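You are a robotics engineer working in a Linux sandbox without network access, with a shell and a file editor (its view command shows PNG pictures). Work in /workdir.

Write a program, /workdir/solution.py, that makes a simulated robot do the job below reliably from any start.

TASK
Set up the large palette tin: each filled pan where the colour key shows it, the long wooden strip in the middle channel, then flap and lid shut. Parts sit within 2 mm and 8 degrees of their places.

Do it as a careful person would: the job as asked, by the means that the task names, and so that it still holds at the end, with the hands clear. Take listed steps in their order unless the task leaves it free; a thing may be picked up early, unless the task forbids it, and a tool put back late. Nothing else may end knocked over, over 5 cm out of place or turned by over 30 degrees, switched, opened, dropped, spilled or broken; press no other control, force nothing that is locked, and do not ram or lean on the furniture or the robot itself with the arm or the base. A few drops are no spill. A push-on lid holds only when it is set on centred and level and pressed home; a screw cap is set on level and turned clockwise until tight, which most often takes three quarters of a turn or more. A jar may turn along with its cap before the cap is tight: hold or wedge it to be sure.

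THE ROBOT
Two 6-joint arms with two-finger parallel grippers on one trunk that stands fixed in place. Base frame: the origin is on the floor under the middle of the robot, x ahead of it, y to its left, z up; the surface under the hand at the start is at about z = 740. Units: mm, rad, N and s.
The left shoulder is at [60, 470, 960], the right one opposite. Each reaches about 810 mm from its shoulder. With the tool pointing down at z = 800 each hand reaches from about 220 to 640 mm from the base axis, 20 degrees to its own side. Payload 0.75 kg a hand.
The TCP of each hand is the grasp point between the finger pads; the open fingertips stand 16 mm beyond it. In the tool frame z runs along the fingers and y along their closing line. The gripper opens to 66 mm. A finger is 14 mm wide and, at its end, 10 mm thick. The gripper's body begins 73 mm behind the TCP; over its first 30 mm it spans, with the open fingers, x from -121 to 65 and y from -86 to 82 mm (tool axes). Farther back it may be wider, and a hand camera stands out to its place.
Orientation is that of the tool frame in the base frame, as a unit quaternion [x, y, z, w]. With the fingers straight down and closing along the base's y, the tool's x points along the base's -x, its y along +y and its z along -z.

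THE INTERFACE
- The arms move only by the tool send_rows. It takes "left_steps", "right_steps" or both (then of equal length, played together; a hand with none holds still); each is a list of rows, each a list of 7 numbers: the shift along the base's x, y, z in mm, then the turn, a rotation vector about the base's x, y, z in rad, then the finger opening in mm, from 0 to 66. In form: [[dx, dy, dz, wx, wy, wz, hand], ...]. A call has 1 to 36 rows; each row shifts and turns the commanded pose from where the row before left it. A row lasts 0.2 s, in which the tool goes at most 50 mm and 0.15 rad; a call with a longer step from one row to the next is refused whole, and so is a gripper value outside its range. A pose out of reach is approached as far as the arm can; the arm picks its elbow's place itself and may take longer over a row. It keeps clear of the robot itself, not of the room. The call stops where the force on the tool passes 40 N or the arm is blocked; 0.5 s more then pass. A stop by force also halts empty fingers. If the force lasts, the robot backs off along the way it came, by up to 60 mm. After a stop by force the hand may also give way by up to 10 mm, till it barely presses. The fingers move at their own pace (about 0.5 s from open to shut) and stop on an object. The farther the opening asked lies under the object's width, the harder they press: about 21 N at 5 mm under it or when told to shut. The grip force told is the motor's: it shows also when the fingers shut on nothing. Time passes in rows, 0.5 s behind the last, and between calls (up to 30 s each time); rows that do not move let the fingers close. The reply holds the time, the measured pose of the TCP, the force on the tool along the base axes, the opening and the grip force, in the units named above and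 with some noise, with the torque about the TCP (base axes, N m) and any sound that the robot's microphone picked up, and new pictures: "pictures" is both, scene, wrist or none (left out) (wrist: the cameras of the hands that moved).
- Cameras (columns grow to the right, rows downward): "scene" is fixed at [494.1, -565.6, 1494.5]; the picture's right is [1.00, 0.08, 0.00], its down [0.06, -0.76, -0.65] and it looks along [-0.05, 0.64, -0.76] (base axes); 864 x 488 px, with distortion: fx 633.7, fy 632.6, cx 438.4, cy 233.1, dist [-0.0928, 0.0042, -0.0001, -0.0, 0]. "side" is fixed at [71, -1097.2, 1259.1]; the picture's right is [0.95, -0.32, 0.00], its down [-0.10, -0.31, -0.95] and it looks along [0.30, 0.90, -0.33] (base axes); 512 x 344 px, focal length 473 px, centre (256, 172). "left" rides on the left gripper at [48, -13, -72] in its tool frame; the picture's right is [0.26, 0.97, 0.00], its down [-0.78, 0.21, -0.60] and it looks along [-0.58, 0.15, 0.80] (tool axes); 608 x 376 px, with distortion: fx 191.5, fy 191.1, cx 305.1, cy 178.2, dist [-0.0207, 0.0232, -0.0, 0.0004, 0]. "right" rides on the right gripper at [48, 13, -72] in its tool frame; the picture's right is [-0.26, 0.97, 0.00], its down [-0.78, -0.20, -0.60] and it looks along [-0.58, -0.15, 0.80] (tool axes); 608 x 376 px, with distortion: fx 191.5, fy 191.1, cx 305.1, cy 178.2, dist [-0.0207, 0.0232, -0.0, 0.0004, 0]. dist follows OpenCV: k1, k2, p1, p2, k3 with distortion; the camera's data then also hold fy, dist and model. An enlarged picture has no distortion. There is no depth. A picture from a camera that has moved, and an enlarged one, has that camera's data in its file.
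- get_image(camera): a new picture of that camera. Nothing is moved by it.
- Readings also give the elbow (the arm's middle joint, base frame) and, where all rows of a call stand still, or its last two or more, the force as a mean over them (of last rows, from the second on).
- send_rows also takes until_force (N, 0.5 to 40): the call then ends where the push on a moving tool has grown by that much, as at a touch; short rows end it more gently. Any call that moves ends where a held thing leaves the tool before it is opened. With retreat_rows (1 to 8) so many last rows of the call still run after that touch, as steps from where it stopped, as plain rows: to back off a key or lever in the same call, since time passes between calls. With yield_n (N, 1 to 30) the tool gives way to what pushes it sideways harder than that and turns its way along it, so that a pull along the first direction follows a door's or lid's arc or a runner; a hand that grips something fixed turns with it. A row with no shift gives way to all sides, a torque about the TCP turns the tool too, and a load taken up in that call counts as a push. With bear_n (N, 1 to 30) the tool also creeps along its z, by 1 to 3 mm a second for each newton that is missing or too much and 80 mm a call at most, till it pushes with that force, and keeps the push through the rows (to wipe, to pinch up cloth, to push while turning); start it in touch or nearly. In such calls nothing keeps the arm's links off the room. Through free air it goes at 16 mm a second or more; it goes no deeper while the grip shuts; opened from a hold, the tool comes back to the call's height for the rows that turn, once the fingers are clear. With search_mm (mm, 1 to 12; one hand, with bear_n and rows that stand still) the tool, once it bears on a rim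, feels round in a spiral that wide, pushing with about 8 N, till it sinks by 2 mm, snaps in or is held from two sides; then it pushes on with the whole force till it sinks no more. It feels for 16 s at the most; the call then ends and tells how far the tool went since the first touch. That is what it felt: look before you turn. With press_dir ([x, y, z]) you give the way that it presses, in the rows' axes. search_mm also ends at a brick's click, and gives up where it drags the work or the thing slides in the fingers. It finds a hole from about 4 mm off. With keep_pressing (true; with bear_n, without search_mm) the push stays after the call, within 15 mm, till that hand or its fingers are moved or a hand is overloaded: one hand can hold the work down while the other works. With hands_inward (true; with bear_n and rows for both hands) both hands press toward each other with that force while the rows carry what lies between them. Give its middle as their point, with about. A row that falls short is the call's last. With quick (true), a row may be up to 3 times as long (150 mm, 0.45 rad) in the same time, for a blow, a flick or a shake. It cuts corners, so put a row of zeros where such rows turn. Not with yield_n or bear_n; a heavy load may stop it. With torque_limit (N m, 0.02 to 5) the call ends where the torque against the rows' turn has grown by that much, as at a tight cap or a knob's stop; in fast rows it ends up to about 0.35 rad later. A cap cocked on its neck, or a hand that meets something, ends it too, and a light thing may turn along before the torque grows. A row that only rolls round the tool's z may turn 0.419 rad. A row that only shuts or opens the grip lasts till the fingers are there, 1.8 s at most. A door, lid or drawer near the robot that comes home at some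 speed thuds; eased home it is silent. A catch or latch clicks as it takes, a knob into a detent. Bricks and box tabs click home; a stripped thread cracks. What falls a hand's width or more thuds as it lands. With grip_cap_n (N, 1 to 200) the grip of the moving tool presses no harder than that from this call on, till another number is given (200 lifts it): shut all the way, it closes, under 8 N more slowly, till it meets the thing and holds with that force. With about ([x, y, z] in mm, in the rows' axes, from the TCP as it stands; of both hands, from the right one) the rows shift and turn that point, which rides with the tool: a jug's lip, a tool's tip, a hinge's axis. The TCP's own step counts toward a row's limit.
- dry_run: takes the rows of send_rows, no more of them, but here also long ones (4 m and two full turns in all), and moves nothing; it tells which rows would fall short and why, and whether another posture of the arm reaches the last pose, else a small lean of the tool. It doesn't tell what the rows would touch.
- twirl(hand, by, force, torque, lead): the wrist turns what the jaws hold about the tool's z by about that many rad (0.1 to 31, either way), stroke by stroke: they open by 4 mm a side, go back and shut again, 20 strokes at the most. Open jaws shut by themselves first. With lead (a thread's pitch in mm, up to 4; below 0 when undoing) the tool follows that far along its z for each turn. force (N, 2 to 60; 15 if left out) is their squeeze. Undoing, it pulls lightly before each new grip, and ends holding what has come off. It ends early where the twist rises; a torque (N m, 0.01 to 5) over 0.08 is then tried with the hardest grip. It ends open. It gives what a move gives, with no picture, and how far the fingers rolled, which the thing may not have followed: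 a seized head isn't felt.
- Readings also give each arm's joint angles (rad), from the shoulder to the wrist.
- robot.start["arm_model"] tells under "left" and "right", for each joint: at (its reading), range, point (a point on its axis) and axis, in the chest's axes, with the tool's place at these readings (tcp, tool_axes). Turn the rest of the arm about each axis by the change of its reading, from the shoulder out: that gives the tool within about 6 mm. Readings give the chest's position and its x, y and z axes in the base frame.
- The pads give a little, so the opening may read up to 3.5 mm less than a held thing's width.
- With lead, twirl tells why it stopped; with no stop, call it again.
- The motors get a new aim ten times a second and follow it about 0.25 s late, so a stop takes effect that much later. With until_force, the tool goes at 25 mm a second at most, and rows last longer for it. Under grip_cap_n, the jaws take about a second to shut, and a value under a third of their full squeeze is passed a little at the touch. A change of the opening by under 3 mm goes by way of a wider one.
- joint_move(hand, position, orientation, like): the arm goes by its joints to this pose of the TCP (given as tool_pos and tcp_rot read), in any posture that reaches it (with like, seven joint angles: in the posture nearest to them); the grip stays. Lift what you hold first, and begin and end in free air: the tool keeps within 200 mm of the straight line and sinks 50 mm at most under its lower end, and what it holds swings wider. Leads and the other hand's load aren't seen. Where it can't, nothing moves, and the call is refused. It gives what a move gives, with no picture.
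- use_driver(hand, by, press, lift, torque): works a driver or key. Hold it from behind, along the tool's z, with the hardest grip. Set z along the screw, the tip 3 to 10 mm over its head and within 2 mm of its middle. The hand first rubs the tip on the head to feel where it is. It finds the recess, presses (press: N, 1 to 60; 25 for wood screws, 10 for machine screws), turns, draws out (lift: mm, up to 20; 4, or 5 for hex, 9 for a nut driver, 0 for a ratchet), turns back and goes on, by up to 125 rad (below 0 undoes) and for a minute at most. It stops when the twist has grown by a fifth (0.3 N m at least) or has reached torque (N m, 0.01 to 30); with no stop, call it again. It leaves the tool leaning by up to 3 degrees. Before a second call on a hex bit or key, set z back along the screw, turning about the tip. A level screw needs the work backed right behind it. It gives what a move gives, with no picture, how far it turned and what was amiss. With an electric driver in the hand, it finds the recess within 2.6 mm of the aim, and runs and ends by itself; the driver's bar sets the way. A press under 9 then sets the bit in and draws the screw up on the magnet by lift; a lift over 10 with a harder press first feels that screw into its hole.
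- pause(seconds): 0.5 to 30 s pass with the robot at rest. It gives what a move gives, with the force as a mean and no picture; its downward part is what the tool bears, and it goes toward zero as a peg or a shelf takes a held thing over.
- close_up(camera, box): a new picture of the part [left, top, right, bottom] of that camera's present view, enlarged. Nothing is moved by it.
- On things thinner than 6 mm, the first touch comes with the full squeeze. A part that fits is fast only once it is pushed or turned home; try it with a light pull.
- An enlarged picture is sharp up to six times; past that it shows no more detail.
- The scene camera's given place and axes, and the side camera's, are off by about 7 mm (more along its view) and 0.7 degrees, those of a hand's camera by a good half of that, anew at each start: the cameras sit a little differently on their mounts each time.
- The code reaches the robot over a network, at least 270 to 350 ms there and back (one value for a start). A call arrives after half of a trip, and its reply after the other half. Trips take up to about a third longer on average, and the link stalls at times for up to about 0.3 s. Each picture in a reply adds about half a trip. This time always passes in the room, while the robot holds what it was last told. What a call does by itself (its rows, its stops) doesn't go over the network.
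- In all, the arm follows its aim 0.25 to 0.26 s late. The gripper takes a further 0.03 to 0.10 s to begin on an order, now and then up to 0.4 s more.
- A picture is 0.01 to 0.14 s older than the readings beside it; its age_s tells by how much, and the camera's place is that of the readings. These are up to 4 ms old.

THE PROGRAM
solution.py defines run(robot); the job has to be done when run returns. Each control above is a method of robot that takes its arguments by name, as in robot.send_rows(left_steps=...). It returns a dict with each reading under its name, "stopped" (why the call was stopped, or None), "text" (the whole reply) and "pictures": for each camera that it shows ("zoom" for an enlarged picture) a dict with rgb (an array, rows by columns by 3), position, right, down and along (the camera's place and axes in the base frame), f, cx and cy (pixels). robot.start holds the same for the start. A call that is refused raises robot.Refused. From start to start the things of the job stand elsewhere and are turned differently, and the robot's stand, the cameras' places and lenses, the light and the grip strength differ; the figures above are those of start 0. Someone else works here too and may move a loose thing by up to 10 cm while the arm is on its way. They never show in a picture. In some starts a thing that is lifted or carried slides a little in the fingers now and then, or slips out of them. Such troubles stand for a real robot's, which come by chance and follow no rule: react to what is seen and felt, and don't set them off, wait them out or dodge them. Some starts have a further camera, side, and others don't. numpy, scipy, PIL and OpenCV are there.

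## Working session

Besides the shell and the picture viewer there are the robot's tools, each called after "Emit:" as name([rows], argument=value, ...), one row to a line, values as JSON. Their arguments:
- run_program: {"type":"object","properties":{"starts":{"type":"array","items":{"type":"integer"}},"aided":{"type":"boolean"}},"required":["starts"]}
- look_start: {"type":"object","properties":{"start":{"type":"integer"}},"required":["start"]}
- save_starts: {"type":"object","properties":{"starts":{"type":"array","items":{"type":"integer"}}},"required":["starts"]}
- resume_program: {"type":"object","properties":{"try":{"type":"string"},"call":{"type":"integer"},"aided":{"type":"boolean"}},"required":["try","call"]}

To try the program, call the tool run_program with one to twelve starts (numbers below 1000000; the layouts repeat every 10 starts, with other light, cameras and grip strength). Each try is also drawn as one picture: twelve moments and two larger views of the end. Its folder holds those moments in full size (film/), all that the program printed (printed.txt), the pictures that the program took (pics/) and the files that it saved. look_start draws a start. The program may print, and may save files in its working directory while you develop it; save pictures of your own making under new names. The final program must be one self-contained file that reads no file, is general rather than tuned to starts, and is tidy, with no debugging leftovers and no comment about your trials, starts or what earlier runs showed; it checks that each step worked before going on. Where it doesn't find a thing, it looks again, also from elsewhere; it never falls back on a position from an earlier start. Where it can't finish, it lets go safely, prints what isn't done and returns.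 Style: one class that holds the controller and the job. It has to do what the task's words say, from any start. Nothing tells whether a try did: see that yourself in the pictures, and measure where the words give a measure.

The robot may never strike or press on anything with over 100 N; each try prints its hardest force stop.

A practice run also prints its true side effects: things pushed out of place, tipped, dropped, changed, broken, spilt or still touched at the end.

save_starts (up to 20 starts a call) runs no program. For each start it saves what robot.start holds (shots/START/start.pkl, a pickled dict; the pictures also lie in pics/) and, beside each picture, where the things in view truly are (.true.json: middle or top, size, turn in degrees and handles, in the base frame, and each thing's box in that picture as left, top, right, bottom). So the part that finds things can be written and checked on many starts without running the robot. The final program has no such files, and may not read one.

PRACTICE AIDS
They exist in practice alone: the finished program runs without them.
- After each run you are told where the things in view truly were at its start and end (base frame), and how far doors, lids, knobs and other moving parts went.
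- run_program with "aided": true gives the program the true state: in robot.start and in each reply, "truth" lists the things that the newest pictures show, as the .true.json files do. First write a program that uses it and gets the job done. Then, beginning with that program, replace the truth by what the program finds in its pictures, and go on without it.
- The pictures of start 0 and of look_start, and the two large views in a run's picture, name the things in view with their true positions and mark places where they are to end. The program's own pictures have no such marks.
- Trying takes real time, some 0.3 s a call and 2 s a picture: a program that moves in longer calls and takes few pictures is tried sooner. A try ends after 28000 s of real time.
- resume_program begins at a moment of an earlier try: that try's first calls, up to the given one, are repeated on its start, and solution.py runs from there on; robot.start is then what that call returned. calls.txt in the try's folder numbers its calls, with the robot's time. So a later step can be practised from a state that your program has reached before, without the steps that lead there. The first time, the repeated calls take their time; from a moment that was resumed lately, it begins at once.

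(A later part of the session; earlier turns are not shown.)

View /workdir/my/m0.png

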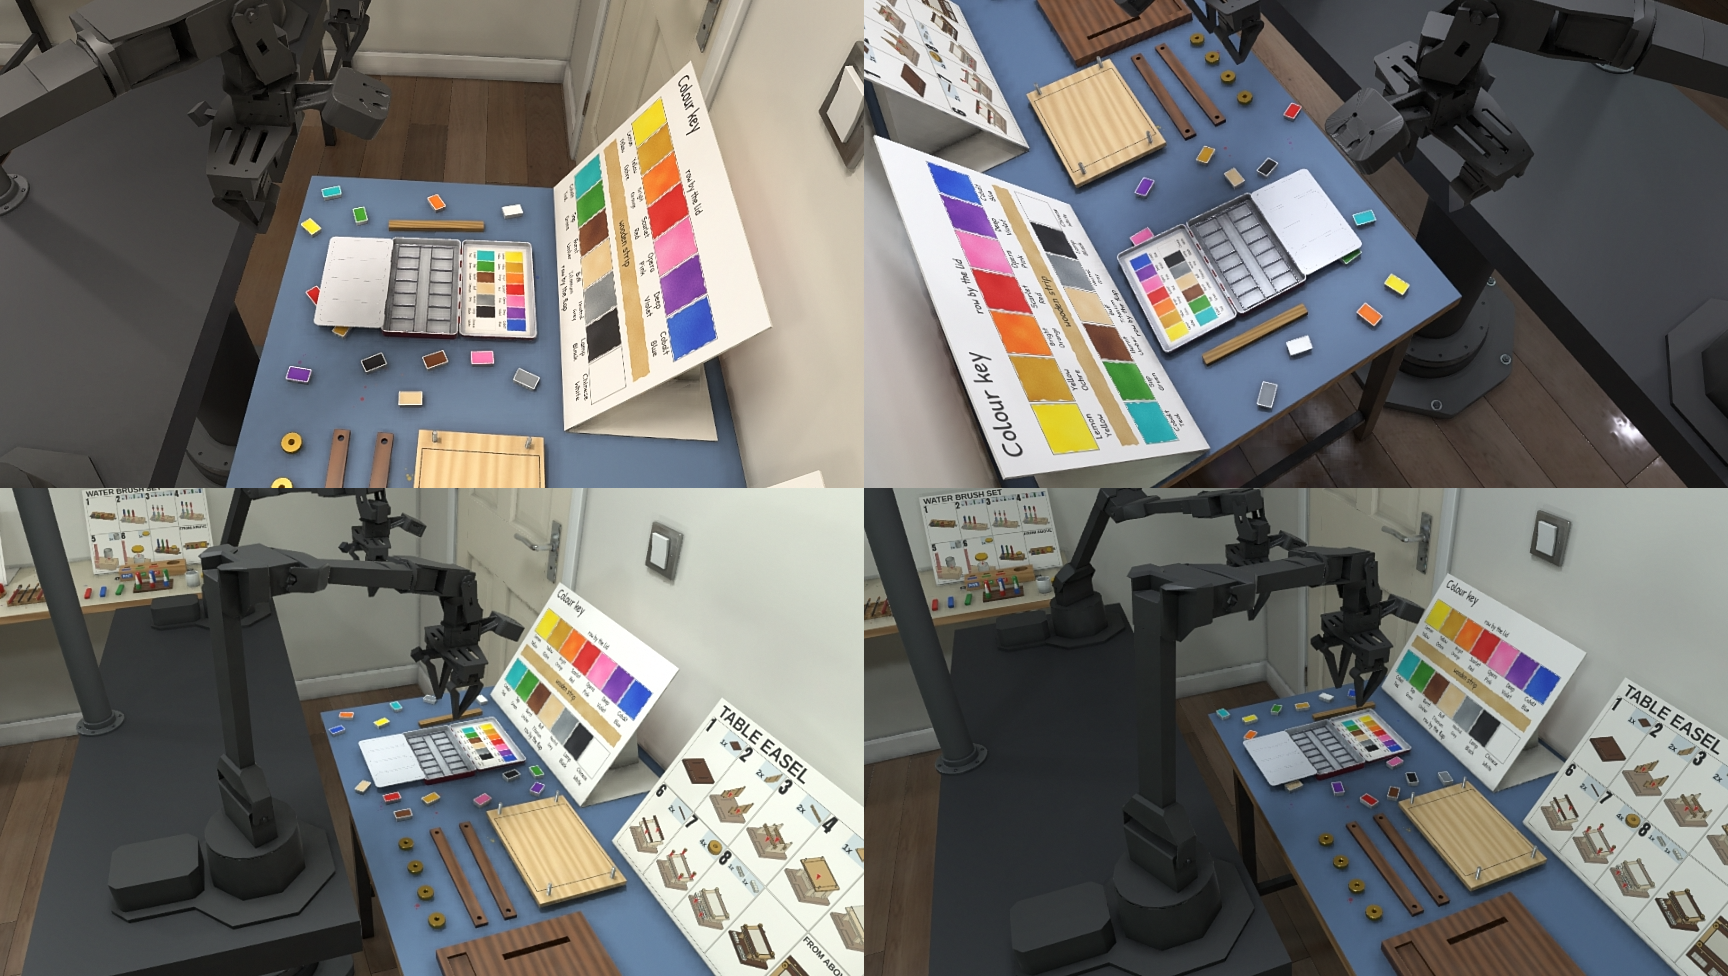

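View /workdir/my/m1.png

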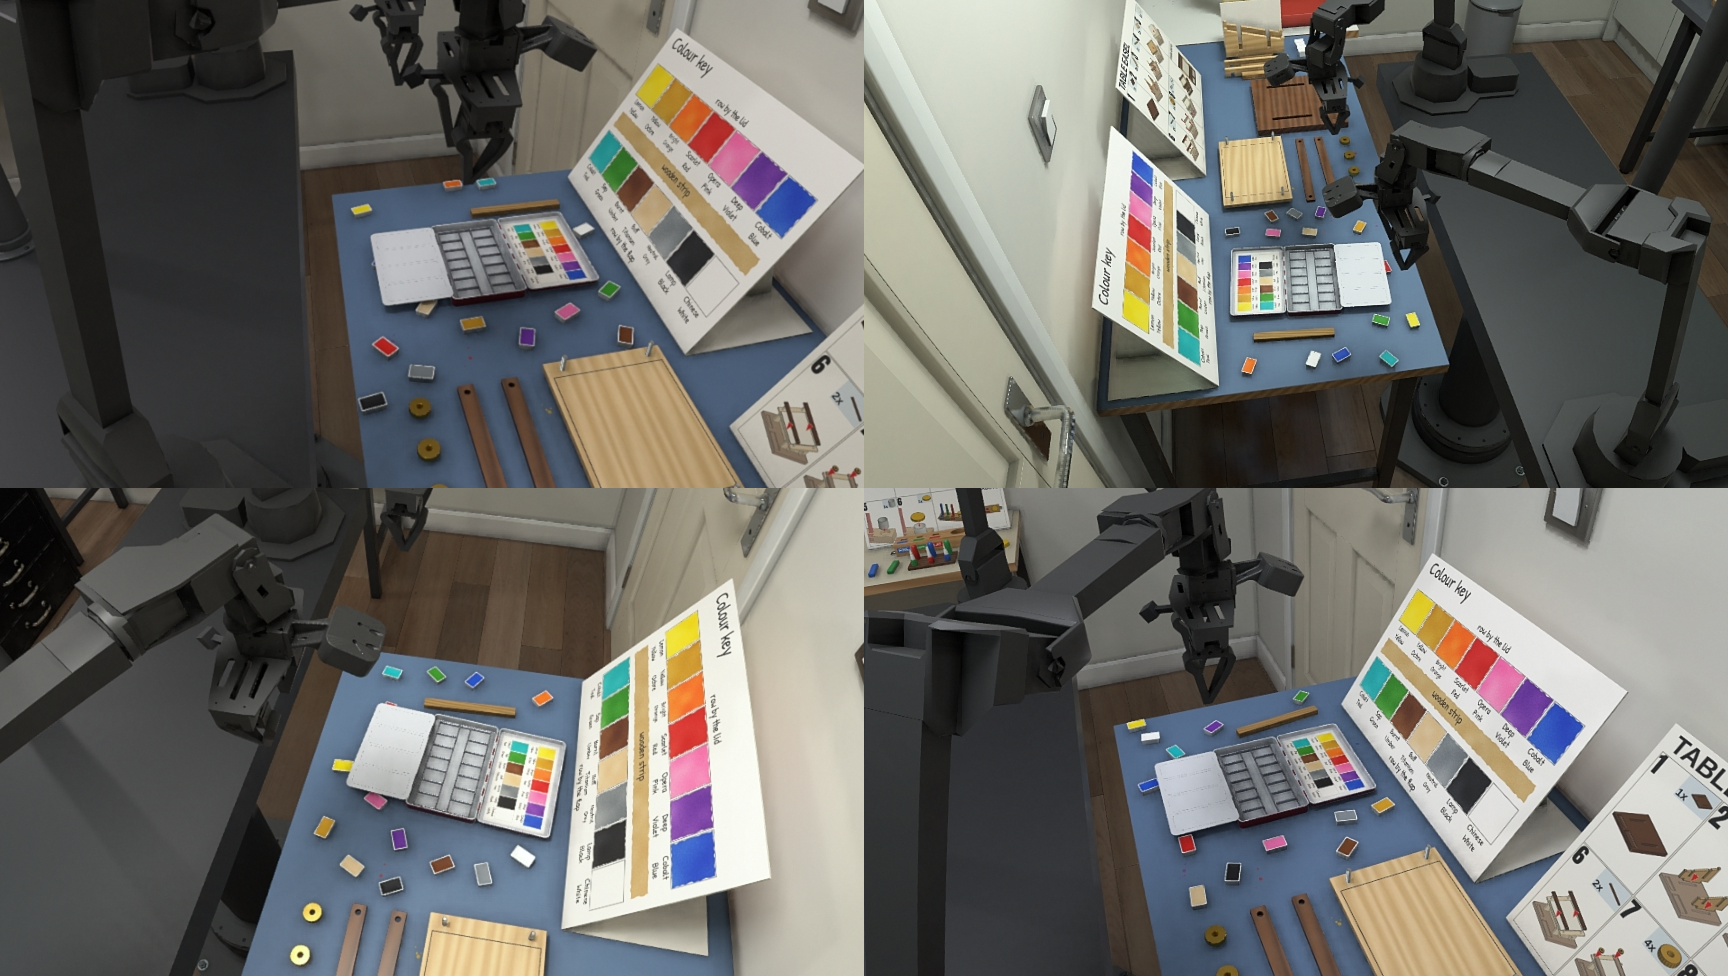

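View /workdir/my/m2.png

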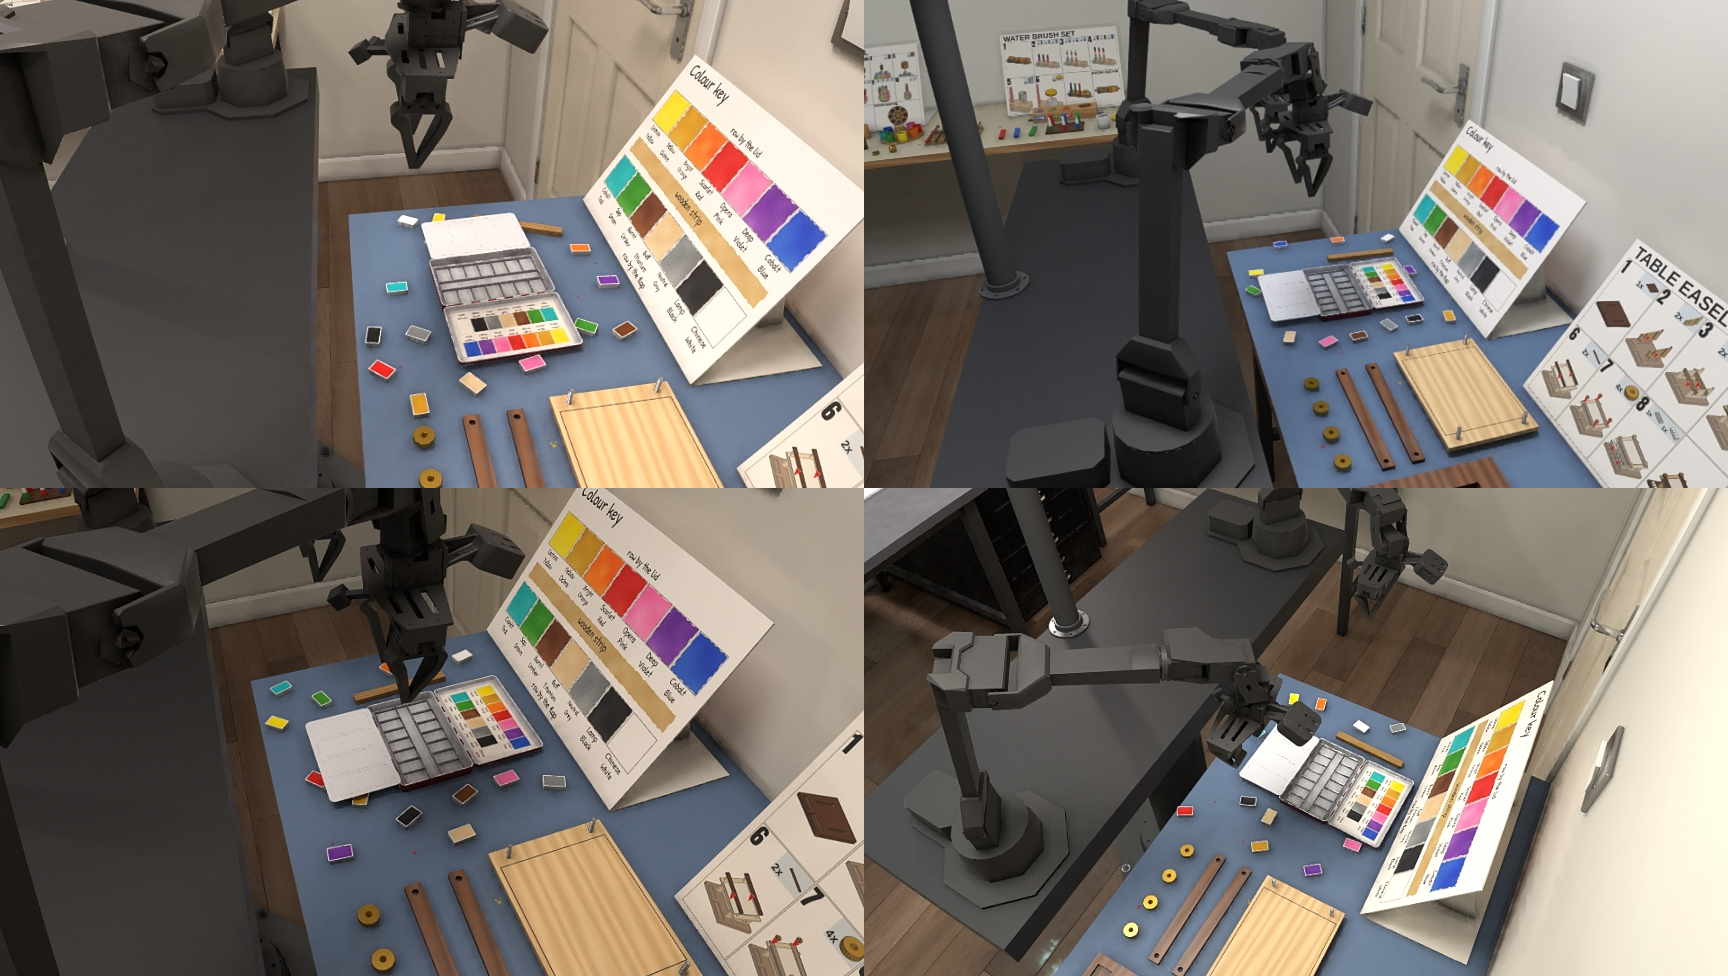

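```bash
cd /workdir && cat > solution.py <<'EOF'
import numpy as np
from scipy.spatial.transform import Rotation as Rot
def run(robot):
    r=robot.close_up(camera='scene',box=[370,228,550,348])
    print(r['text']); print({k:(v if k!='rgb' else v.shape) for k,v in r['pictures']['zoom'].items()})
    r=robot.close_up(camera='scene',box=[378,232,470,345])
    s=robot.start
    p=np.array(s['right_tool_pos'])
    tgt=np.array([434,-51,860.])
    d=(tgt-p)/10
    r=robot.send_rows(left_steps=[[0,10,0,0,0,0,66]]*10,right_steps=[[*d,0,0,0,66]]*10,pictures='both')
    print(r['text'])
    print(r.keys())
    r=robot.close_up(camera='right',box=[200,20,450,200])
    print(r['text']); print({k:(v if k!='rgb' else v.shape) for k,v in r['pictures']['zoom'].items()})
    r=robot.close_up(camera='right',box=[0,0,608,376])
    print({k:(v if k!='rgb' else v.shape) for k,v in r['pictures']['zoom'].items()})
    r=robot.send_rows(right_steps=[[0,0,-10,0,0,0,30]]*6,pictures='both')
    print(r['text'])
    r=robot.close_up(camera='right',box=[200,20,450,200])
    r=robot.close_up(camera='right',box=[260,100,360,200])
    print({k:(v if k!='rgb' else v.shape) for k,v in r['pictures']['zoom'].items()})
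    r=robot.send_rows(right_steps=[[0,0,0,0,0,0,0]]*4,pictures='wrist')
    print(r['text'])
    print(r.get('truth'))
    r=robot.send_rows(right_steps=[[0,0,20,0,0,0,30]]*6)
EOF
```

```text
(no output)
```

Emit:
run_program(starts=[0], aided=true)

```text
start 0: the program ran to its end; ended at 13 s after 10 calls; force stops 0; side effects: none; picture: runs/002_start0/film.png
truly, at the start (base frame, mm): large palette tin middle [434.0, -51.0, 748.0], turned -89.0 degrees; filled pan middle [250.0, 48.0, 745.0], turned 48.0 degrees; filled pan middle [331.0, -127.0, 745.0], turned 157.0 degrees; filled pan middle [441.0, 114.0, 745.0], turned -149.0 degrees; filled pan middle [284.0, -80.0, 745.0], turned 42.0 degrees; filled pan middle [522.0, -162.0, 745.0], turned -85.0 degrees; filled pan middle [285.0, -204.0, 745.0], turned 85.0 degrees; filled pan middle [269.0, 125.0, 745.0], turned -70.0 degrees; filled pan middle [323.0, 79.0, 745.0], turned -160.0 degrees; filled pan middle [460.0, -169.0, 745.0], turned -65.0 degrees; filled pan middle [433.0, -227.0, 745.0], turned 94.0 degrees; filled pan middle [580.0, -189.0, 745.0], turned 66.0 degrees; filled pan middle [380.0, -179.0, 745.0], turned -61.0 degrees; filled pan middle [563.0, 106.0, 745.0], turned 106.0 degrees; long wooden strip middle [444.0, 67.0, 745.0], turned 3.0 degrees; large tin flap middle [337.0, -54.0, 757.0], turned to 180.0 degrees (shut 0.0, open 180.0)
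truly, at the end (base frame, mm): large palette tin middle [434.0, -51.0, 748.0], turned -89.0 degrees; filled pan middle [250.0, 48.0, 745.0], turned 48.0 degrees; filled pan middle [331.0, -127.0, 745.0], turned 157.0 degrees; filled pan middle [441.0, 114.0, 745.0], turned -149.0 degrees; filled pan middle [284.0, -80.0, 745.0], turned 42.0 degrees; filled pan middle [522.0, -162.0, 745.0], turned -85.0 degrees; filled pan middle [285.0, -204.0, 745.0], turned 85.0 degrees; filled pan middle [269.0, 125.0, 745.0], turned -70.0 degrees; filled pan middle [323.0, 79.0, 745.0], turned -160.0 degrees; filled pan middle [460.0, -169.0, 745.0], turned -65.0 degrees; filled pan middle [433.0, -227.0, 745.0], turned 94.0 degrees; filled pan middle [580.0, -189.0, 745.0], turned 66.0 degrees; filled pan middle [380.0, -179.0, 745.0], turned -61.0 degrees; filled pan middle [563.0, 106.0, 745.0], turned 106.0 degrees; long wooden strip middle [444.0, 67.0, 745.0], turned 3.0 degrees; large tin flap middle [337.0, -54.0, 757.0], turned to 180.0 degrees (shut 0.0, open 180.0)
truly, parts that move: large tin flap turns from 0 (shut) to 180 (open) degrees: 180 at the start, 180 to 180 on the way, 180 at the end
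.1]
right joints allow a turn about the tool's z of: [2.094, -3.84]
chest position: [-0.1, -0.1, 959.9]
chest axes: [[1.0, 0.0, 0.0], [0.0, 1.0, 0.0], [0.0, 0.0, 1.0]]
[{'name': 'large palette tin', 'centre': [434.0, -51.0, 748.0], 'size': [166.0, 104.0, 16.0], 'yaw': -89.0, 'tilt': 0, 'foot_top_z': [740.0, 756.0]}, {'name': 'filled pan', 'centre': [250.0, 48.0, 745.0], 'size': [19.0, 30.0, 10.0], 'yaw': 48.0, 'tilt': 0, 'foot_top_z': [740.0, 750.0]}, {'name': 'filled pan', 'centre': [331.0, -127.0, 745.0], 'size': [19.0, 30.0, 10.0], 'yaw': 157.0, 'tilt': 0, 'foot_top_z': [740.0, 750.0]}, {'name': 'filled pan', 'centre': [441.0, 114.0, 745.0], 'size': [19.0, 30.0, 10.0], 'yaw': -149.0, 'tilt': 0, 'foot_top_z': [740.0, 750.0]}, {'name': 'filled pan', 'centre': [284.0, -80.0, 745.0], 'size': [19.0, 30.0, 10.0], 'yaw': 42.0, 'tilt': 0, 'foot_top_z': [740.0, 750.0]}, {'name': 'filled pan', 'centre': [522.0, -162.0, 745.0], 'size': [19.0, 30.0, 10.0], 'yaw': -85.0, 'tilt': 0, 'foot_top_z': [740.0, 750.0]}, {'name': 'filled pan', 'centre': [285.0, -204.0, 745.0], 'size': [19.0, 30.0, 10.0], 'yaw': 85.0, 'tilt': 0, 'foot_top_z': [740.0, 750.0]}, {'name': 'filled pan', 'centre': [269.0, 125.0, 745.0], 'size': [19.0, 30.0, 10.0], 'yaw': -70.0, 'tilt': 0, 'foot_top_z': [740.0, 750.0]}, {'name': 'filled pan', 'centre': [323.0, 79.0, 745.0], 'size': [19.0, 30.0, 10.0], 'yaw': -160.0, 'tilt': 0, 'foot_top_z': [740.0, 750.0]}, {'name': 'filled pan', 'centre': [460.0, -169.0, 745.0], 'size': [19.0, 30.0, 10.0], 'yaw': -65.0, 'tilt': 0, 'foot_top_z': [740.0, 750.0]}, {'name': 'filled pan', 'centre': [433.0, -227.0, 745.0], 'size': [19.0, 30.0, 10.0], 'yaw': 94.0, 'tilt': 0, 'foot_top_z': [740.0, 750.0]}, {'name': 'filled pan', 'centre': [580.0, -189.0, 745.0], 'size': [19.0, 30.0, 10.0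], 'yaw': 66.0, 'tilt': 0, 'foot_top_z': [740.0, 750.0]}, {'name': 'filled pan', 'centre': [380.0, -179.0, 745.0], 'size': [19.0, 30.0, 10.0], 'yaw': -61.0, 'tilt': 0, 'foot_top_z': [740.0, 750.0]}, {'name': 'filled pan', 'centre': [563.0, 106.0, 745.0], 'size': [19.0, 30.0, 10.0], 'yaw': 106.0, 'tilt': 0, 'foot_top_z': [740.0, 750.0]}, {'name': 'long wooden strip', 'centre': [444.0, 67.0, 745.0], 'size': [148.0, 15.0, 10.0], 'yaw': 3.0, 'tilt': 0, 'foot_top_z': [740.0, 750.0]}, {'name': 'large tin flap', 'centre': [337.0, -54.0, 757.0], 'handles': [[289.0, -55.0, 756.0]], 'moves': 'turns', 'axis': [0.02, -1.0, 0.0], 'pivot': [385.0, -52.0, 757.0], 'now': 180.0, 'shut_open': [0.0, 180.0]}]
```

```bash
cd /workdir && ls -R runs/002_start0; cat runs/002_start0/calls.txt; head -c 7000 runs/002_start0/printed.txt
```

```text
runs/002_start0:
calls.txt
film
film.png
pics
printed.txt
solution.py

runs/002_start0/film:
00_0s.png
01_0s.png
02_4s.png
03_4s.png
04_4s.png
05_7s.png
06_7s.png
07_13s.png
08_13s.png
09_13s.png
10_13s.png
11_13s.png

runs/002_start0/pics:
000_left.json
000_left.png
000_right.json
000_right.png
000_scene.json
000_scene.png
000_side.json
000_side.png
001_zoom.json
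001_zoom.png
002_zoom.json
002_zoom.png
003_left.json
003_left.png
003_right.json
003_right.png
003_scene.json
003_scene.png
004_zoom.json
004_zoom.png
005_zoom.json
005_zoom.png
006_right.json
006_right.png
006_scene.json
006_scene.png
007_zoom.json
007_zoom.png
008_zoom.json
008_zoom.png
009_right.json
009_right.png
1 0.2 s close_up
2 0.8 s close_up
3 3.8 s send_rows
4 4.7 s close_up
5 5.3 s close_up
6 7.5 s send_rows
7 8.1 s close_up
8 8.6 s close_up
9 10.7 s send_rows
10 12.9 s send_rows
4.02 times; it has an f, cx and cy of its own
{'position': array([ 494.1, -565.6, 1494.5]), 'right': array([0.9969, 0.0792, 0.    ]), 'down': array([ 0.0604, -0.7601, -0.6469]), 'along': array([-0.0513,  0.6449, -0.7625]), 'f': 2547.7, 'cx': 344.2, 'cy': 20.6, 'age_s': 0.015, 'rgb': (486, 864, 3)}
time: 3.8
left_tool_pos: [329.9, 225.7, 1034.1]
left_tcp_rot: [0.001, 1.0, 0.01, -0.011]
left_ft_force: [6.4, -6.8, 2.5]
left_torque: [0.13, 0.03, 0.08]
left_finger_gap: 66.1
left_finger_force: 0.1
left_joint angles: [0.737, 0.038, 0.0, 1.611, 0.0, 1.522, 0.733]
left_elbow: [111.9, 423.3, 1256.5]
right_tool_pos: [428.4, -53.9, 856.6]
right_tcp_rot: [-0.003, 1.0, -0.008, -0.008]
right_ft_force: [-8.9, -10.9, -0.2]
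right_torque: [0.03, -0.04, -0.11]
right_finger_gap: 66.0
right_finger_force: 0.1
right_joint angles: [0.845, 0.857, 0.0, 0.901, 0.002, 1.408, 0.84]
right_elbow: [233.4, -271.9, 1109.1]
left joints allow a turn about the tool's z of: [3.665, -2.269]
right joints allow a turn about the tool's z of: [2.094, -3.84]
chest position: [-0.1, -0.1, 959.9]
chest axes: [[1.0, 0.0, 0.0], [0.0, 1.0, 0.0], [0.0, 0.0, 1.0]]
dict_keys(['stopped', 'text', 'time', 'left_tool_pos', 'left_tcp_rot', 'left_ft_force', 'left_torque', 'left_finger_gap', 'left_finger_force', 'left_joint angles', 'left_elbow', 'right_tool_pos', 'right_tcp_rot', 'right_ft_force', 'right_torque', 'right_finger_gap', 'right_finger_force', 'right_joint angles', 'right_elbow', "left joints allow a turn about the tool's z of", "right joints allow a turn about the tool's z of", 'chest position', 'chest axes', 'truth', 'pictures'])
2.09 times; it has an f, cx and cy of its own
{'position': array([381.4, -39.3, 929.5]), 'right': array([ 0.2514,  0.9677, -0.018 ]), 'down': array([ 0.7859, -0.1932,  0.5874]), 'along': array([ 0.565 , -0.1619, -0.8091]), 'f': 399.8, 'cx': 262.5, 'cy': 331.7, 'age_s': 0.034, 'rgb': (378, 608, 3)}
{'position': array([381.5, -39.3, 929.5]), 'right': array([ 0.2514,  0.9677, -0.0179]), 'down': array([ 0.7858, -0.1933,  0.5875]), 'along': array([ 0.565 , -0.1618, -0.809 ]), 'f': 192.3, 'cx': 305.0, 'cy': 179.3, 'age_s': 0.028, 'rgb': (378, 608, 3)}
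time: 7.5
left_tool_pos: [329.7, 226.5, 1033.8]
left_tcp_rot: [0.002, 1.0, 0.011, -0.011]
left_ft_force: [4.1, -6.6, 1.8]
left_torque: [0.08, -0.01, 0.1]
left_finger_gap: 66.1
left_finger_force: 0.0
left_joint angles: [0.735, 0.037, 0.0, 1.614, 0.0, 1.522, 0.731]
left_elbow: [110.5, 423.4, 1258.6]
right_tool_pos: [430.2, -51.7, 801.3]
right_tcp_rot: [-0.003, 1.0, -0.004, -0.005]
right_ft_force: [-1.4, -0.8, 2.4]
right_torque: [-0.05, 0.05, -0.08]
right_finger_gap: 30.2
right_finger_force: 0.0
right_joint angles: [0.845, 0.927, 0.0, 0.955, 0.002, 1.274, 0.838]
right_elbow: [244.3, -264.9, 1093.4]
right joints allow a turn about the tool's z of: [2.094, -3.84]
chest position: [-0.1, -0.1, 959.9]
chest axes: [[1.0, 0.0, 0.0], [0.0, 1.0, 0.0], [0.0, 0.0, 1.0]]
{'position': array([382.2, -38.3, 873.5]), 'right': array([ 0.2505,  0.9681, -0.0106]), 'down': array([ 0.7831, -0.1962,  0.5902]), 'along': array([ 0.5692, -0.1562, -0.8073]), 'f': 719.3, 'cx': 285.5, 'cy': 295.2, 'age_s': 0.029, 'rgb': (378, 608, 3)}
time: 10.7
left_tool_pos: [329.6, 226.8, 1033.8]
left_tcp_rot: [0.002, 1.0, 0.011, -0.011]
left_ft_force: [4.6, -4.9, 1.0]
left_mean force: [4.48, -5.2, 1.44]
left_torque: [0.14, -0.02, 0.09]
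left_finger_gap: 66.1
left_finger_force: 0.0
left_joint angles: [0.735, 0.037, 0.0, 1.614, 0.0, 1.522, 0.73]
left_elbow: [110.5, 423.4, 1258.6]
right_tool_pos: [429.1, -53.3, 799.4]
right_tcp_rot: [-0.003, 1.0, -0.008, -0.008]
right_ft_force: [-2.4, -3.7, 0.4]
right_mean force: [-3.92, -3.88, 1.94]
right_torque: [-0.06, 0.07, -0.06]
right_finger_gap: 0.0
right_finger_force: 16.0
right_joint angles: [0.845, 0.93, 0.0, 0.955, 0.002, 1.279, 0.838]
right_elbow: [243.8, -262.8, 1089.1]
right joints allow a turn about the tool's z of: [2.094, -3.84]
chest position: [-0.1, -0.1, 959.9]
chest axes: [[1.0, 0.0, 0.0], [0.0, 1.0, 0.0], [0.0, 0.0, 1.0]]
[{'name': 'large palette tin', 'centre': [434.0, -51.0, 748.0], 'size': [166.0, 104.0, 16.0], 'yaw': -89.0, 'tilt': 0, 'foot_top_z': [740.0, 756.0]}, {'name': 'filled pan', 'centre': [250.0, 48.0, 745.0], 'size': [19.0, 30.0, 10.0], 'yaw': 48.0, 'tilt': 0, 'foot_top_z': [740.0, 750.0]}, {'name': 'filled pan', 'centre': [331.0, -127.0, 745.0], 'size': [19.0, 30.0, 10.0], 'yaw': 157.0, 'tilt': 0, 'foot_top_z': [740.0, 750.0]}, {'name': 'filled pan', 'centre': [441.0, 114.0, 745.0], 'size': [19.0, 30.0, 10.0], 'yaw': -149.0, 'tilt': 0, 'foot_top_z': [740.0, 750.0]}, {'name': 'filled pan', 'centre': [284.0, -80.0, 745.0], 'size': [19.0, 30.0, 10.0], 'yaw': 42.0, 'tilt': 0, 'foot_top_z': [740.0, 750.0]}, {'name': 'filled pan', 'centre': [522.0, -162.0, 745.0], 'size': [19.0, 30.0, 10.0], 'yaw': -85.0, 'tilt': 0, 'foot_top_z': [740.0, 750.0]}, {'name': 'filled pan', 'centre': [285.0, -204.0, 745.0], 'size': [19.0, 30.0, 10.0], 'yaw': 85.0, 'tilt': 0, 'foot_top_z': [740.0, 750.0]}, {'name': 'filled pan', 'centre': [269.0, 125.0, 745.0], 'size': [19.0, 30.0, 10.0], 'yaw': -70.0, 'tilt': 0, 'foot_top_z': [740.0, 750.0]}, {'name': 'filled pan',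 'centre': [323.0, 79.0, 745.0], 'size': [19.0, 30.0, 10.0], 'yaw': -160.0, 'tilt': 0, 'foot_top_z': [740.0, 750.0]}, {'name': 'filled pan', 'centre': [460.0, -169.0, 745.0], 'size': [19.0, 30.0, 10.0], 'yaw': -65.0, 'tilt': 0, 'foot_top_z': [740.0, 750.0]}, {'name': 'filled pan', 'centre': [433.0, -227.0, 745.0], 'size': [19.0, 30.0, 10.0], 'yaw': 94.0, 'tilt': 0, 'foot_top_z': [740.0, 750.0]}, {'name': 'filled pan', 'centre': [580.0, -189.0, 745.0], 'size': [19.0, 30.0, 10.0], 'yaw': 66.0, 'tilt': 0, 'foot_top_z': [740.0, 750.0]}, {'name': 'filled pan', 'centre': [380.0, -179.0, 745.0], 'size': [19.0, 30.0, 10.0], 'yaw': -61.0, 'tilt': 0, 'foot_top_z': [740.0, 750.0]}, {'name': 'filled pan', 'centre': [563.0, 106.0, 745.0], 'size': [19.0, 30.0, 10.0], 'yaw': 106.0, 'tilt': 0, 'foot_top_z': [740.0, 750.0]}, {'name': 'long wooden strip', 'centre': [444.0, 67.0, 745.0], 'size': [148.0, 15.0, 10.0], 'yaw': 3.0, 'tilt': 0, 'foot_top_z': [740.0, 750.0]}, {'name': 'large tin flap', 'centre': [337.0, -54.0, 757.0], 'handles': [[289.0, -55.0, 756.0]], 'moves': 'turns', 'axis': [0.02, -1.0, 0.0], 'pivot': [385.0, -52.0, 757.0], 'now': 180.0, 'shut_open': [0.0, 180.0]}]
```

```bash
cd /workdir && cat > mont.py <<'EOF'
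import sys
from PIL import Image
def mont(out,cols,files,scale=1.0):
    ims=[Image.open(f).convert('RGB') for f in files]
    if scale!=1: ims=[i.resize((int(i.width*scale),int(i.height*scale)),Image.LANCZOS) for i in ims]
    w=max(i.width for i in ims);h=max(i.height for i in ims)
    W=Image.new('RGB',(w*cols,h*((len(ims)+cols-1)//cols)))
    for k,i in enumerate(ims): W.paste(i,((k%cols)*w,(k//cols)*h))
    W.save(out)
if __name__=='__main__':
    mont(sys.argv[1],int(sys.argv[2]),sys.argv[4:],float(sys.argv[3]))
EOF
cd runs/002_start0/pics; python3 ../../../mont.py ../../../my/a.png 2 1 003_right.png 004_zoom.png 006_right.png 007_zoom.png 008_zoom.png 009_right.png
```

```text
(no output)
```

View /workdir/runs/002_start0/pics/001_zoom.png

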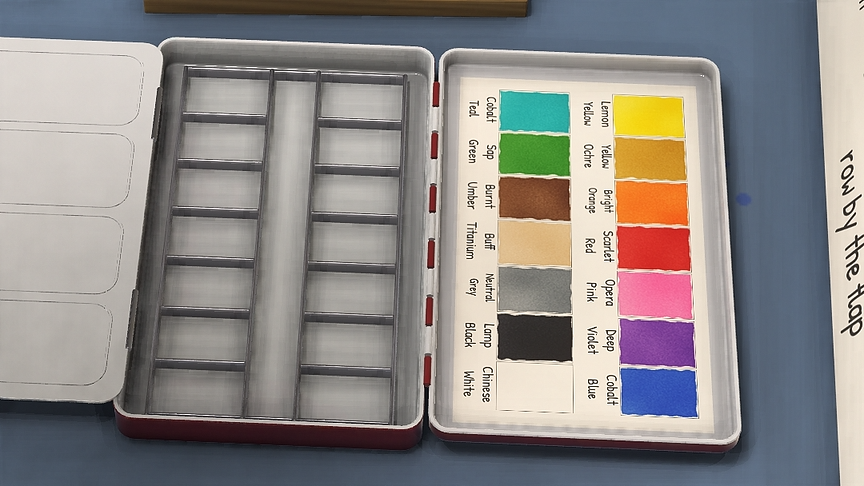

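View /workdir/my/a.png

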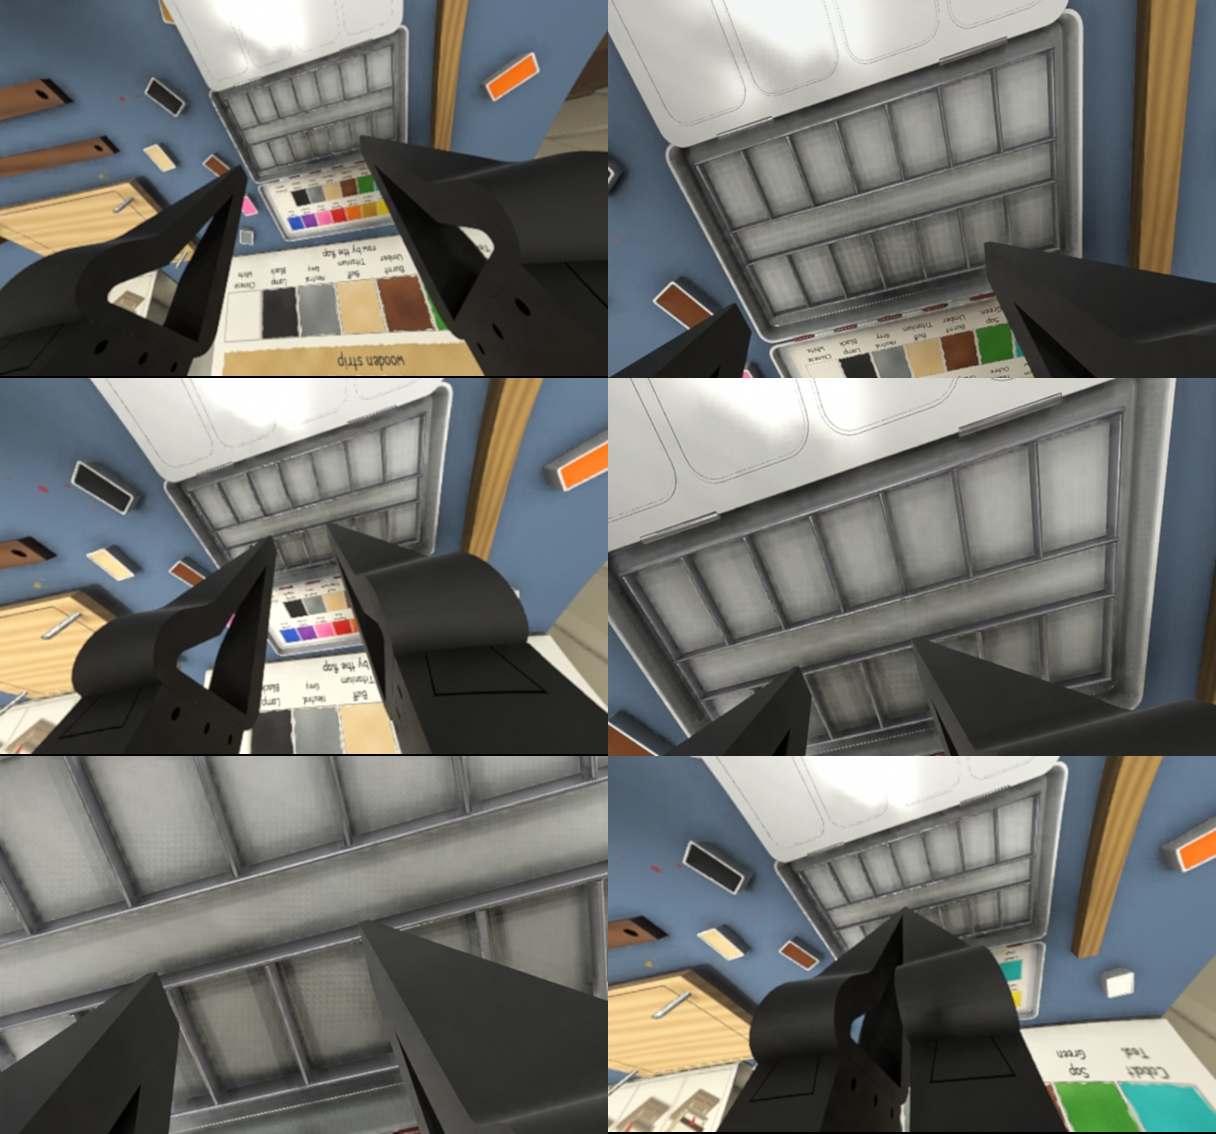

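```bash
cd /workdir && cat > solution.py <<'EOF'
import numpy as np, pickle
from scipy.spatial.transform import Rotation as Rot
DOWN=Rot.from_quat([0,1,0,0])
class C:
    def __init__(s,robot):
        s.r=robot; s.last=robot.start; s.log=[]
        s.cmd={h:[np.array(robot.start[h+'_tool_pos'],float),Rot.from_quat(robot.start[h+'_tcp_rot'])] for h in('left','right')}
        s.g={'left':66,'right':66}
    def rec(s,tag,r):
        d={k:v for k,v in r.items() if k!='pictures'}
        d['pics']={c:{a:b for a,b in p.items() if a!='rgb'} for c,p in r.get('pictures',{}).items()}
        d['tag']=tag; d['cmd']={h:(c[0].copy(),c[1].as_quat()) for h,c in s.cmd.items()}
        s.log.append(d)
    def go(s,h,p,R=None,g=None,v=25,hold=0,**k):
        p0,R0=s.cmd[h]; R=R0 if R is None else R; p=np.array(p,float)
        if g is not None: s.g[h]=g
        w=(R*R0.inv()).as_rotvec(); d=p-p0
        n=int(max(1,np.ceil(np.linalg.norm(d)/v),np.ceil(np.linalg.norm(w)/0.12)))
        rows=[[*(d/n),*(w/n),s.g[h]]]*n+[[0]*6+[s.g[h]]]*hold
        r=s.r.send_rows(**{h+'_steps':rows},**k); s.last=r; s.cmd[h]=[p,R]
        s.rec('go',r)
        e=(Rot.from_quat(r[h+'_tcp_rot'])*R.inv()).as_rotvec()
        print(round(r['time'],1),h,'cmd',p.round(1),'err',(np.array(r[h+'_tool_pos'])-p).round(1),np.degrees(e).round(1),'F',r[h+'_ft_force'],r['stopped'])
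        return r
    def zoom(s,c,box):
        r=s.r.close_up(camera=c,box=box); s.rec('zoom',r); return r
def Rz(a): return Rot.from_euler('z',a,degrees=True)
def Ry(a): return Rot.from_euler('y',a,degrees=True)
def Rx(a): return Rot.from_euler('x',a,degrees=True)
def run(robot):
    c=C(robot)
    c.go('left',[330,260,1034])
    c.go('right',[434,-51,860],DOWN,hold=2)
    for p,R in [([440,-51,860],DOWN),([450,-51,810],DOWN),([440,-51,830],Ry(20)*DOWN),([460,-51,800],Ry(-20)*DOWN),([434,-30,830],Rz(90)*DOWN),([434,-70,830],Rz(-90)*DOWN),([434,-90,800],Rz(-90)*Ry(-25)*DOWN)]:
        c.go('right',p,R,hold=2)
        c.zoom('right',[150,0,460,192])
    c.go('right',[450,-51,810],DOWN,hold=2)
    for b in ([170,30,290,105],[280,10,400,85],[380,0,500,75],[180,90,300,165],[340,70,460,145]): c.zoom('right',b)
    # small steps
    p=np.array([450,-51,810.])
    for ax in range(3):
        for st in (1,1,1,1,1,1,-1,-1,-1,-1,-1,-1):
            p[ax]+=st; c.go('right',p)
    for i in range(4):
        r=robot.pause(seconds=1); print(r['time'],np.array(r['right_tool_pos'])-p)
    c.go('right',p,g=30); c.go('right',p,g=30); c.go('right',p,g=30,hold=3)
    # view fingers from the other hand
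    c.go('right',[400,-51,860],DOWN,hold=2)
    c.go('left',[400,60,850],Rz(-90)*Ry(-40)*DOWN,hold=2,pictures='wrist')
    c.zoom('left',[200,60,400,185])
    c.go('right',[400,-51,860],Rz(90)*DOWN,hold=2)
    c.zoom('left',[200,60,400,185])
    pickle.dump(c.log,open('log.pkl','wb'))
EOF
```

```text
(no output)
```

Emit:
run_program(starts=[0])

```text
start 0: the program ran to its end; ended at 98 s after 70 calls; force stops 0; side effects: none; picture: runs/003_start0/film.png
truly, at the start (base frame, mm): large palette tin middle [434.0, -51.0, 748.0], turned -89.0 degrees; filled pan middle [250.0, 48.0, 745.0], turned 48.0 degrees; filled pan middle [331.0, -127.0, 745.0], turned 157.0 degrees; filled pan middle [441.0, 114.0, 745.0], turned -149.0 degrees; filled pan middle [284.0, -80.0, 745.0], turned 42.0 degrees; filled pan middle [522.0, -162.0, 745.0], turned -85.0 degrees; filled pan middle [285.0, -204.0, 745.0], turned 85.0 degrees; filled pan middle [269.0, 125.0, 745.0], turned -70.0 degrees; filled pan middle [323.0, 79.0, 745.0], turned -160.0 degrees; filled pan middle [460.0, -169.0, 745.0], turned -65.0 degrees; filled pan middle [433.0, -227.0, 745.0], turned 94.0 degrees; filled pan middle [580.0, -189.0, 745.0], turned 66.0 degrees; filled pan middle [380.0, -179.0, 745.0], turned -61.0 degrees; filled pan middle [563.0, 106.0, 745.0], turned 106.0 degrees; long wooden strip middle [444.0, 67.0, 745.0], turned 3.0 degrees; large tin flap middle [337.0, -54.0, 757.0], turned to 180.0 degrees (shut 0.0, open 180.0)
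truly, at the end (base frame, mm): large palette tin middle [434.0, -51.0, 748.0], turned -89.0 degrees; filled pan middle [250.0, 48.0, 745.0], turned 48.0 degrees; filled pan middle [331.0, -127.0, 745.0], turned 157.0 degrees; filled pan middle [441.0, 114.0, 745.0], turned -149.0 degrees; filled pan middle [284.0, -80.0, 745.0], turned 42.0 degrees; filled pan middle [522.0, -162.0, 745.0], turned -85.0 degrees; filled pan middle [285.0, -204.0, 745.0], turned 85.0 degrees; filled pan middle [269.0, 125.0, 745.0], turned -70.0 degrees; filled pan middle [323.0, 79.0, 745.0], turned -160.0 degrees; filled pan middle [460.0, -169.0, 745.0], turned -65.0 degrees; filled pan middle [433.0, -227.0, 745.0], turned 94.0 degrees; filled pan middle [580.0, -189.0, 745.0], turned 66.0 degrees; filled pan middle [380.0, -179.0, 745.0], turned -61.0 degrees; filled pan middle [563.0, 106.0, 745.0], turned 106.0 degrees; long wooden strip middle [444.0, 67.0, 745.0], turned 3.0 degrees; large tin flap middle [337.0, -54.0, 757.0], turned to 180.0 degrees (shut 0.0, open 180.0)
truly, parts that move: large tin flap turns from 0 (shut) to 180 (open) degrees: 180 at the start, 180 to 180 on the way, 180 at the end; large tin lid turns from 0 (shut) to 180 (open) degrees: 180 at the start, 180 to 180 on the way, 180 at the end
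[450. -45. 810.] err [-2.7 -9.2 -9.6] [-0.2 -2.6  0. ] F [-7.6, -9.2, 1.0] None
57.0 right cmd [450. -46. 810.] err [-2.9 -8.2 -9.5] [-0.3 -2.6  0. ] F [-7.2, -7.5, 2.0] None
58.1 right cmd [450. -47. 810.] err [-2.6 -6.6 -9.2] [-0.1 -2.6  0. ] F [-0.8, -1.0, 1.0] None
59.1 right cmd [450. -48. 810.] err [ -3.1  -6.  -11.3] [-0.1 -2.6  0.1] F [5.5, 6.0, 0.0] None
60.3 right cmd [450. -49. 810.] err [ -3.8  -5.8 -12.8] [-0.2 -2.6  0.1] F [5.4, 6.5, -1.0] None
61.4 right cmd [450. -50. 810.] err [ -3.9  -5.  -13. ] [-0.3 -2.6  0.1] F [5.4, 6.5, -0.8] None
62.5 right cmd [450. -51. 810.] err [ -4.7  -4.5 -14. ] [-0.3 -2.5  0.1] F [6.7, 7.3, -1.0] None
63.5 right cmd [450. -51. 811.] err [ -5.5  -5.8 -16.4] [-0.6 -2.3  0.1] F [8.9, 8.8, -2.5] None
64.7 right cmd [450. -51. 812.] err [ -5.8  -6.1 -17.7] [-0.6 -2.3  0.1] F [9.2, 9.4, -2.7] None
65.8 right cmd [450. -51. 813.] err [ -6.3  -6.8 -18.7] [-0.8 -2.1  0.1] F [2.9, 3.2, -2.7] None
66.9 right cmd [450. -51. 814.] err [ -6.3  -6.8 -19.5] [-0.8 -2.1  0.1] F [8.6, 9.3, -3.5] None
67.9 right cmd [450. -51. 815.] err [ -6.7  -7.3 -20.3] [-0.9 -1.9  0.1] F [3.7, 4.5, -2.6] None
69.0 right cmd [450. -51. 816.] err [ -7.1  -7.7 -21.1] [-1.  -1.9  0.1] F [4.5, 5.7, -3.4] None
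70.1 right cmd [450. -51. 815.] err [ -6.8  -7.4 -19.8] [-0.9 -2.1  0.1] F [4.8, 5.0, -3.7] None
71.1 right cmd [450. -51. 814.] err [ -6.8  -7.3 -18.6] [-0.9 -2.1  0.1] F [2.8, 2.5, -2.5] None
72.2 right cmd [450. -51. 813.] err [ -6.6  -7.  -17.3] [-0.8 -2.1  0.1] F [1.6, 1.3, -2.2] None
73.3 right cmd [450. -51. 812.] err [ -5.5  -5.9 -16.5] [-0.5 -2.4  0.1] F [8.1, 9.1, -1.5] None
74.4 right cmd [450. -51. 811.] err [ -5.6  -6.  -15.4] [-0.5 -2.3  0.1] F [-2.3, -1.8, -1.0] None
75.4 right cmd [450. -51. 810.] err [ -5.2  -5.6 -14.3] [-0.3 -2.4  0.1] F [4.0, 4.1, -0.9] None
77.3 [ -5.3  -5.6 -14.3]
79.1 [ -5.3  -5.6 -14.2]
81.0 [ -5.4  -5.6 -14.1]
82.8 [ -5.4  -5.6 -14.1]
84.1 right cmd [450. -51. 810.] err [ -5.1  -5.  -13.7] [-0.2 -2.6  0.1] F [5.8, 6.2, -1.5] None
85.1 right cmd [450. -51. 810.] err [ -5.1  -5.1 -13.7] [-0.2 -2.6  0.1] F [4.8, 5.6, -1.2] None
86.8 right cmd [450. -51. 810.] err [ -5.2  -5.1 -13.7] [-0.2 -2.6  0.1] F [4.0, 5.0, -0.9] None
88.6 right cmd [400. -51. 860.] err [ -2.6  -5.8 -19.3] [-0.5 -2.3  0.1] F [8.3, 9.2, -2.8] None
92.9 left cmd [400.  60. 850.] err [-6.   3.6 -1.4] [ 0.4  2.  -0.8] F [-6.8, 5.2, 1.7] None
97.7 right cmd [400. -51. 860.] err [-7.1 -4.5 -8.4] [ 2.3  2.1 -0.2] F [-6.8, -6.7, -0.5] None
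```

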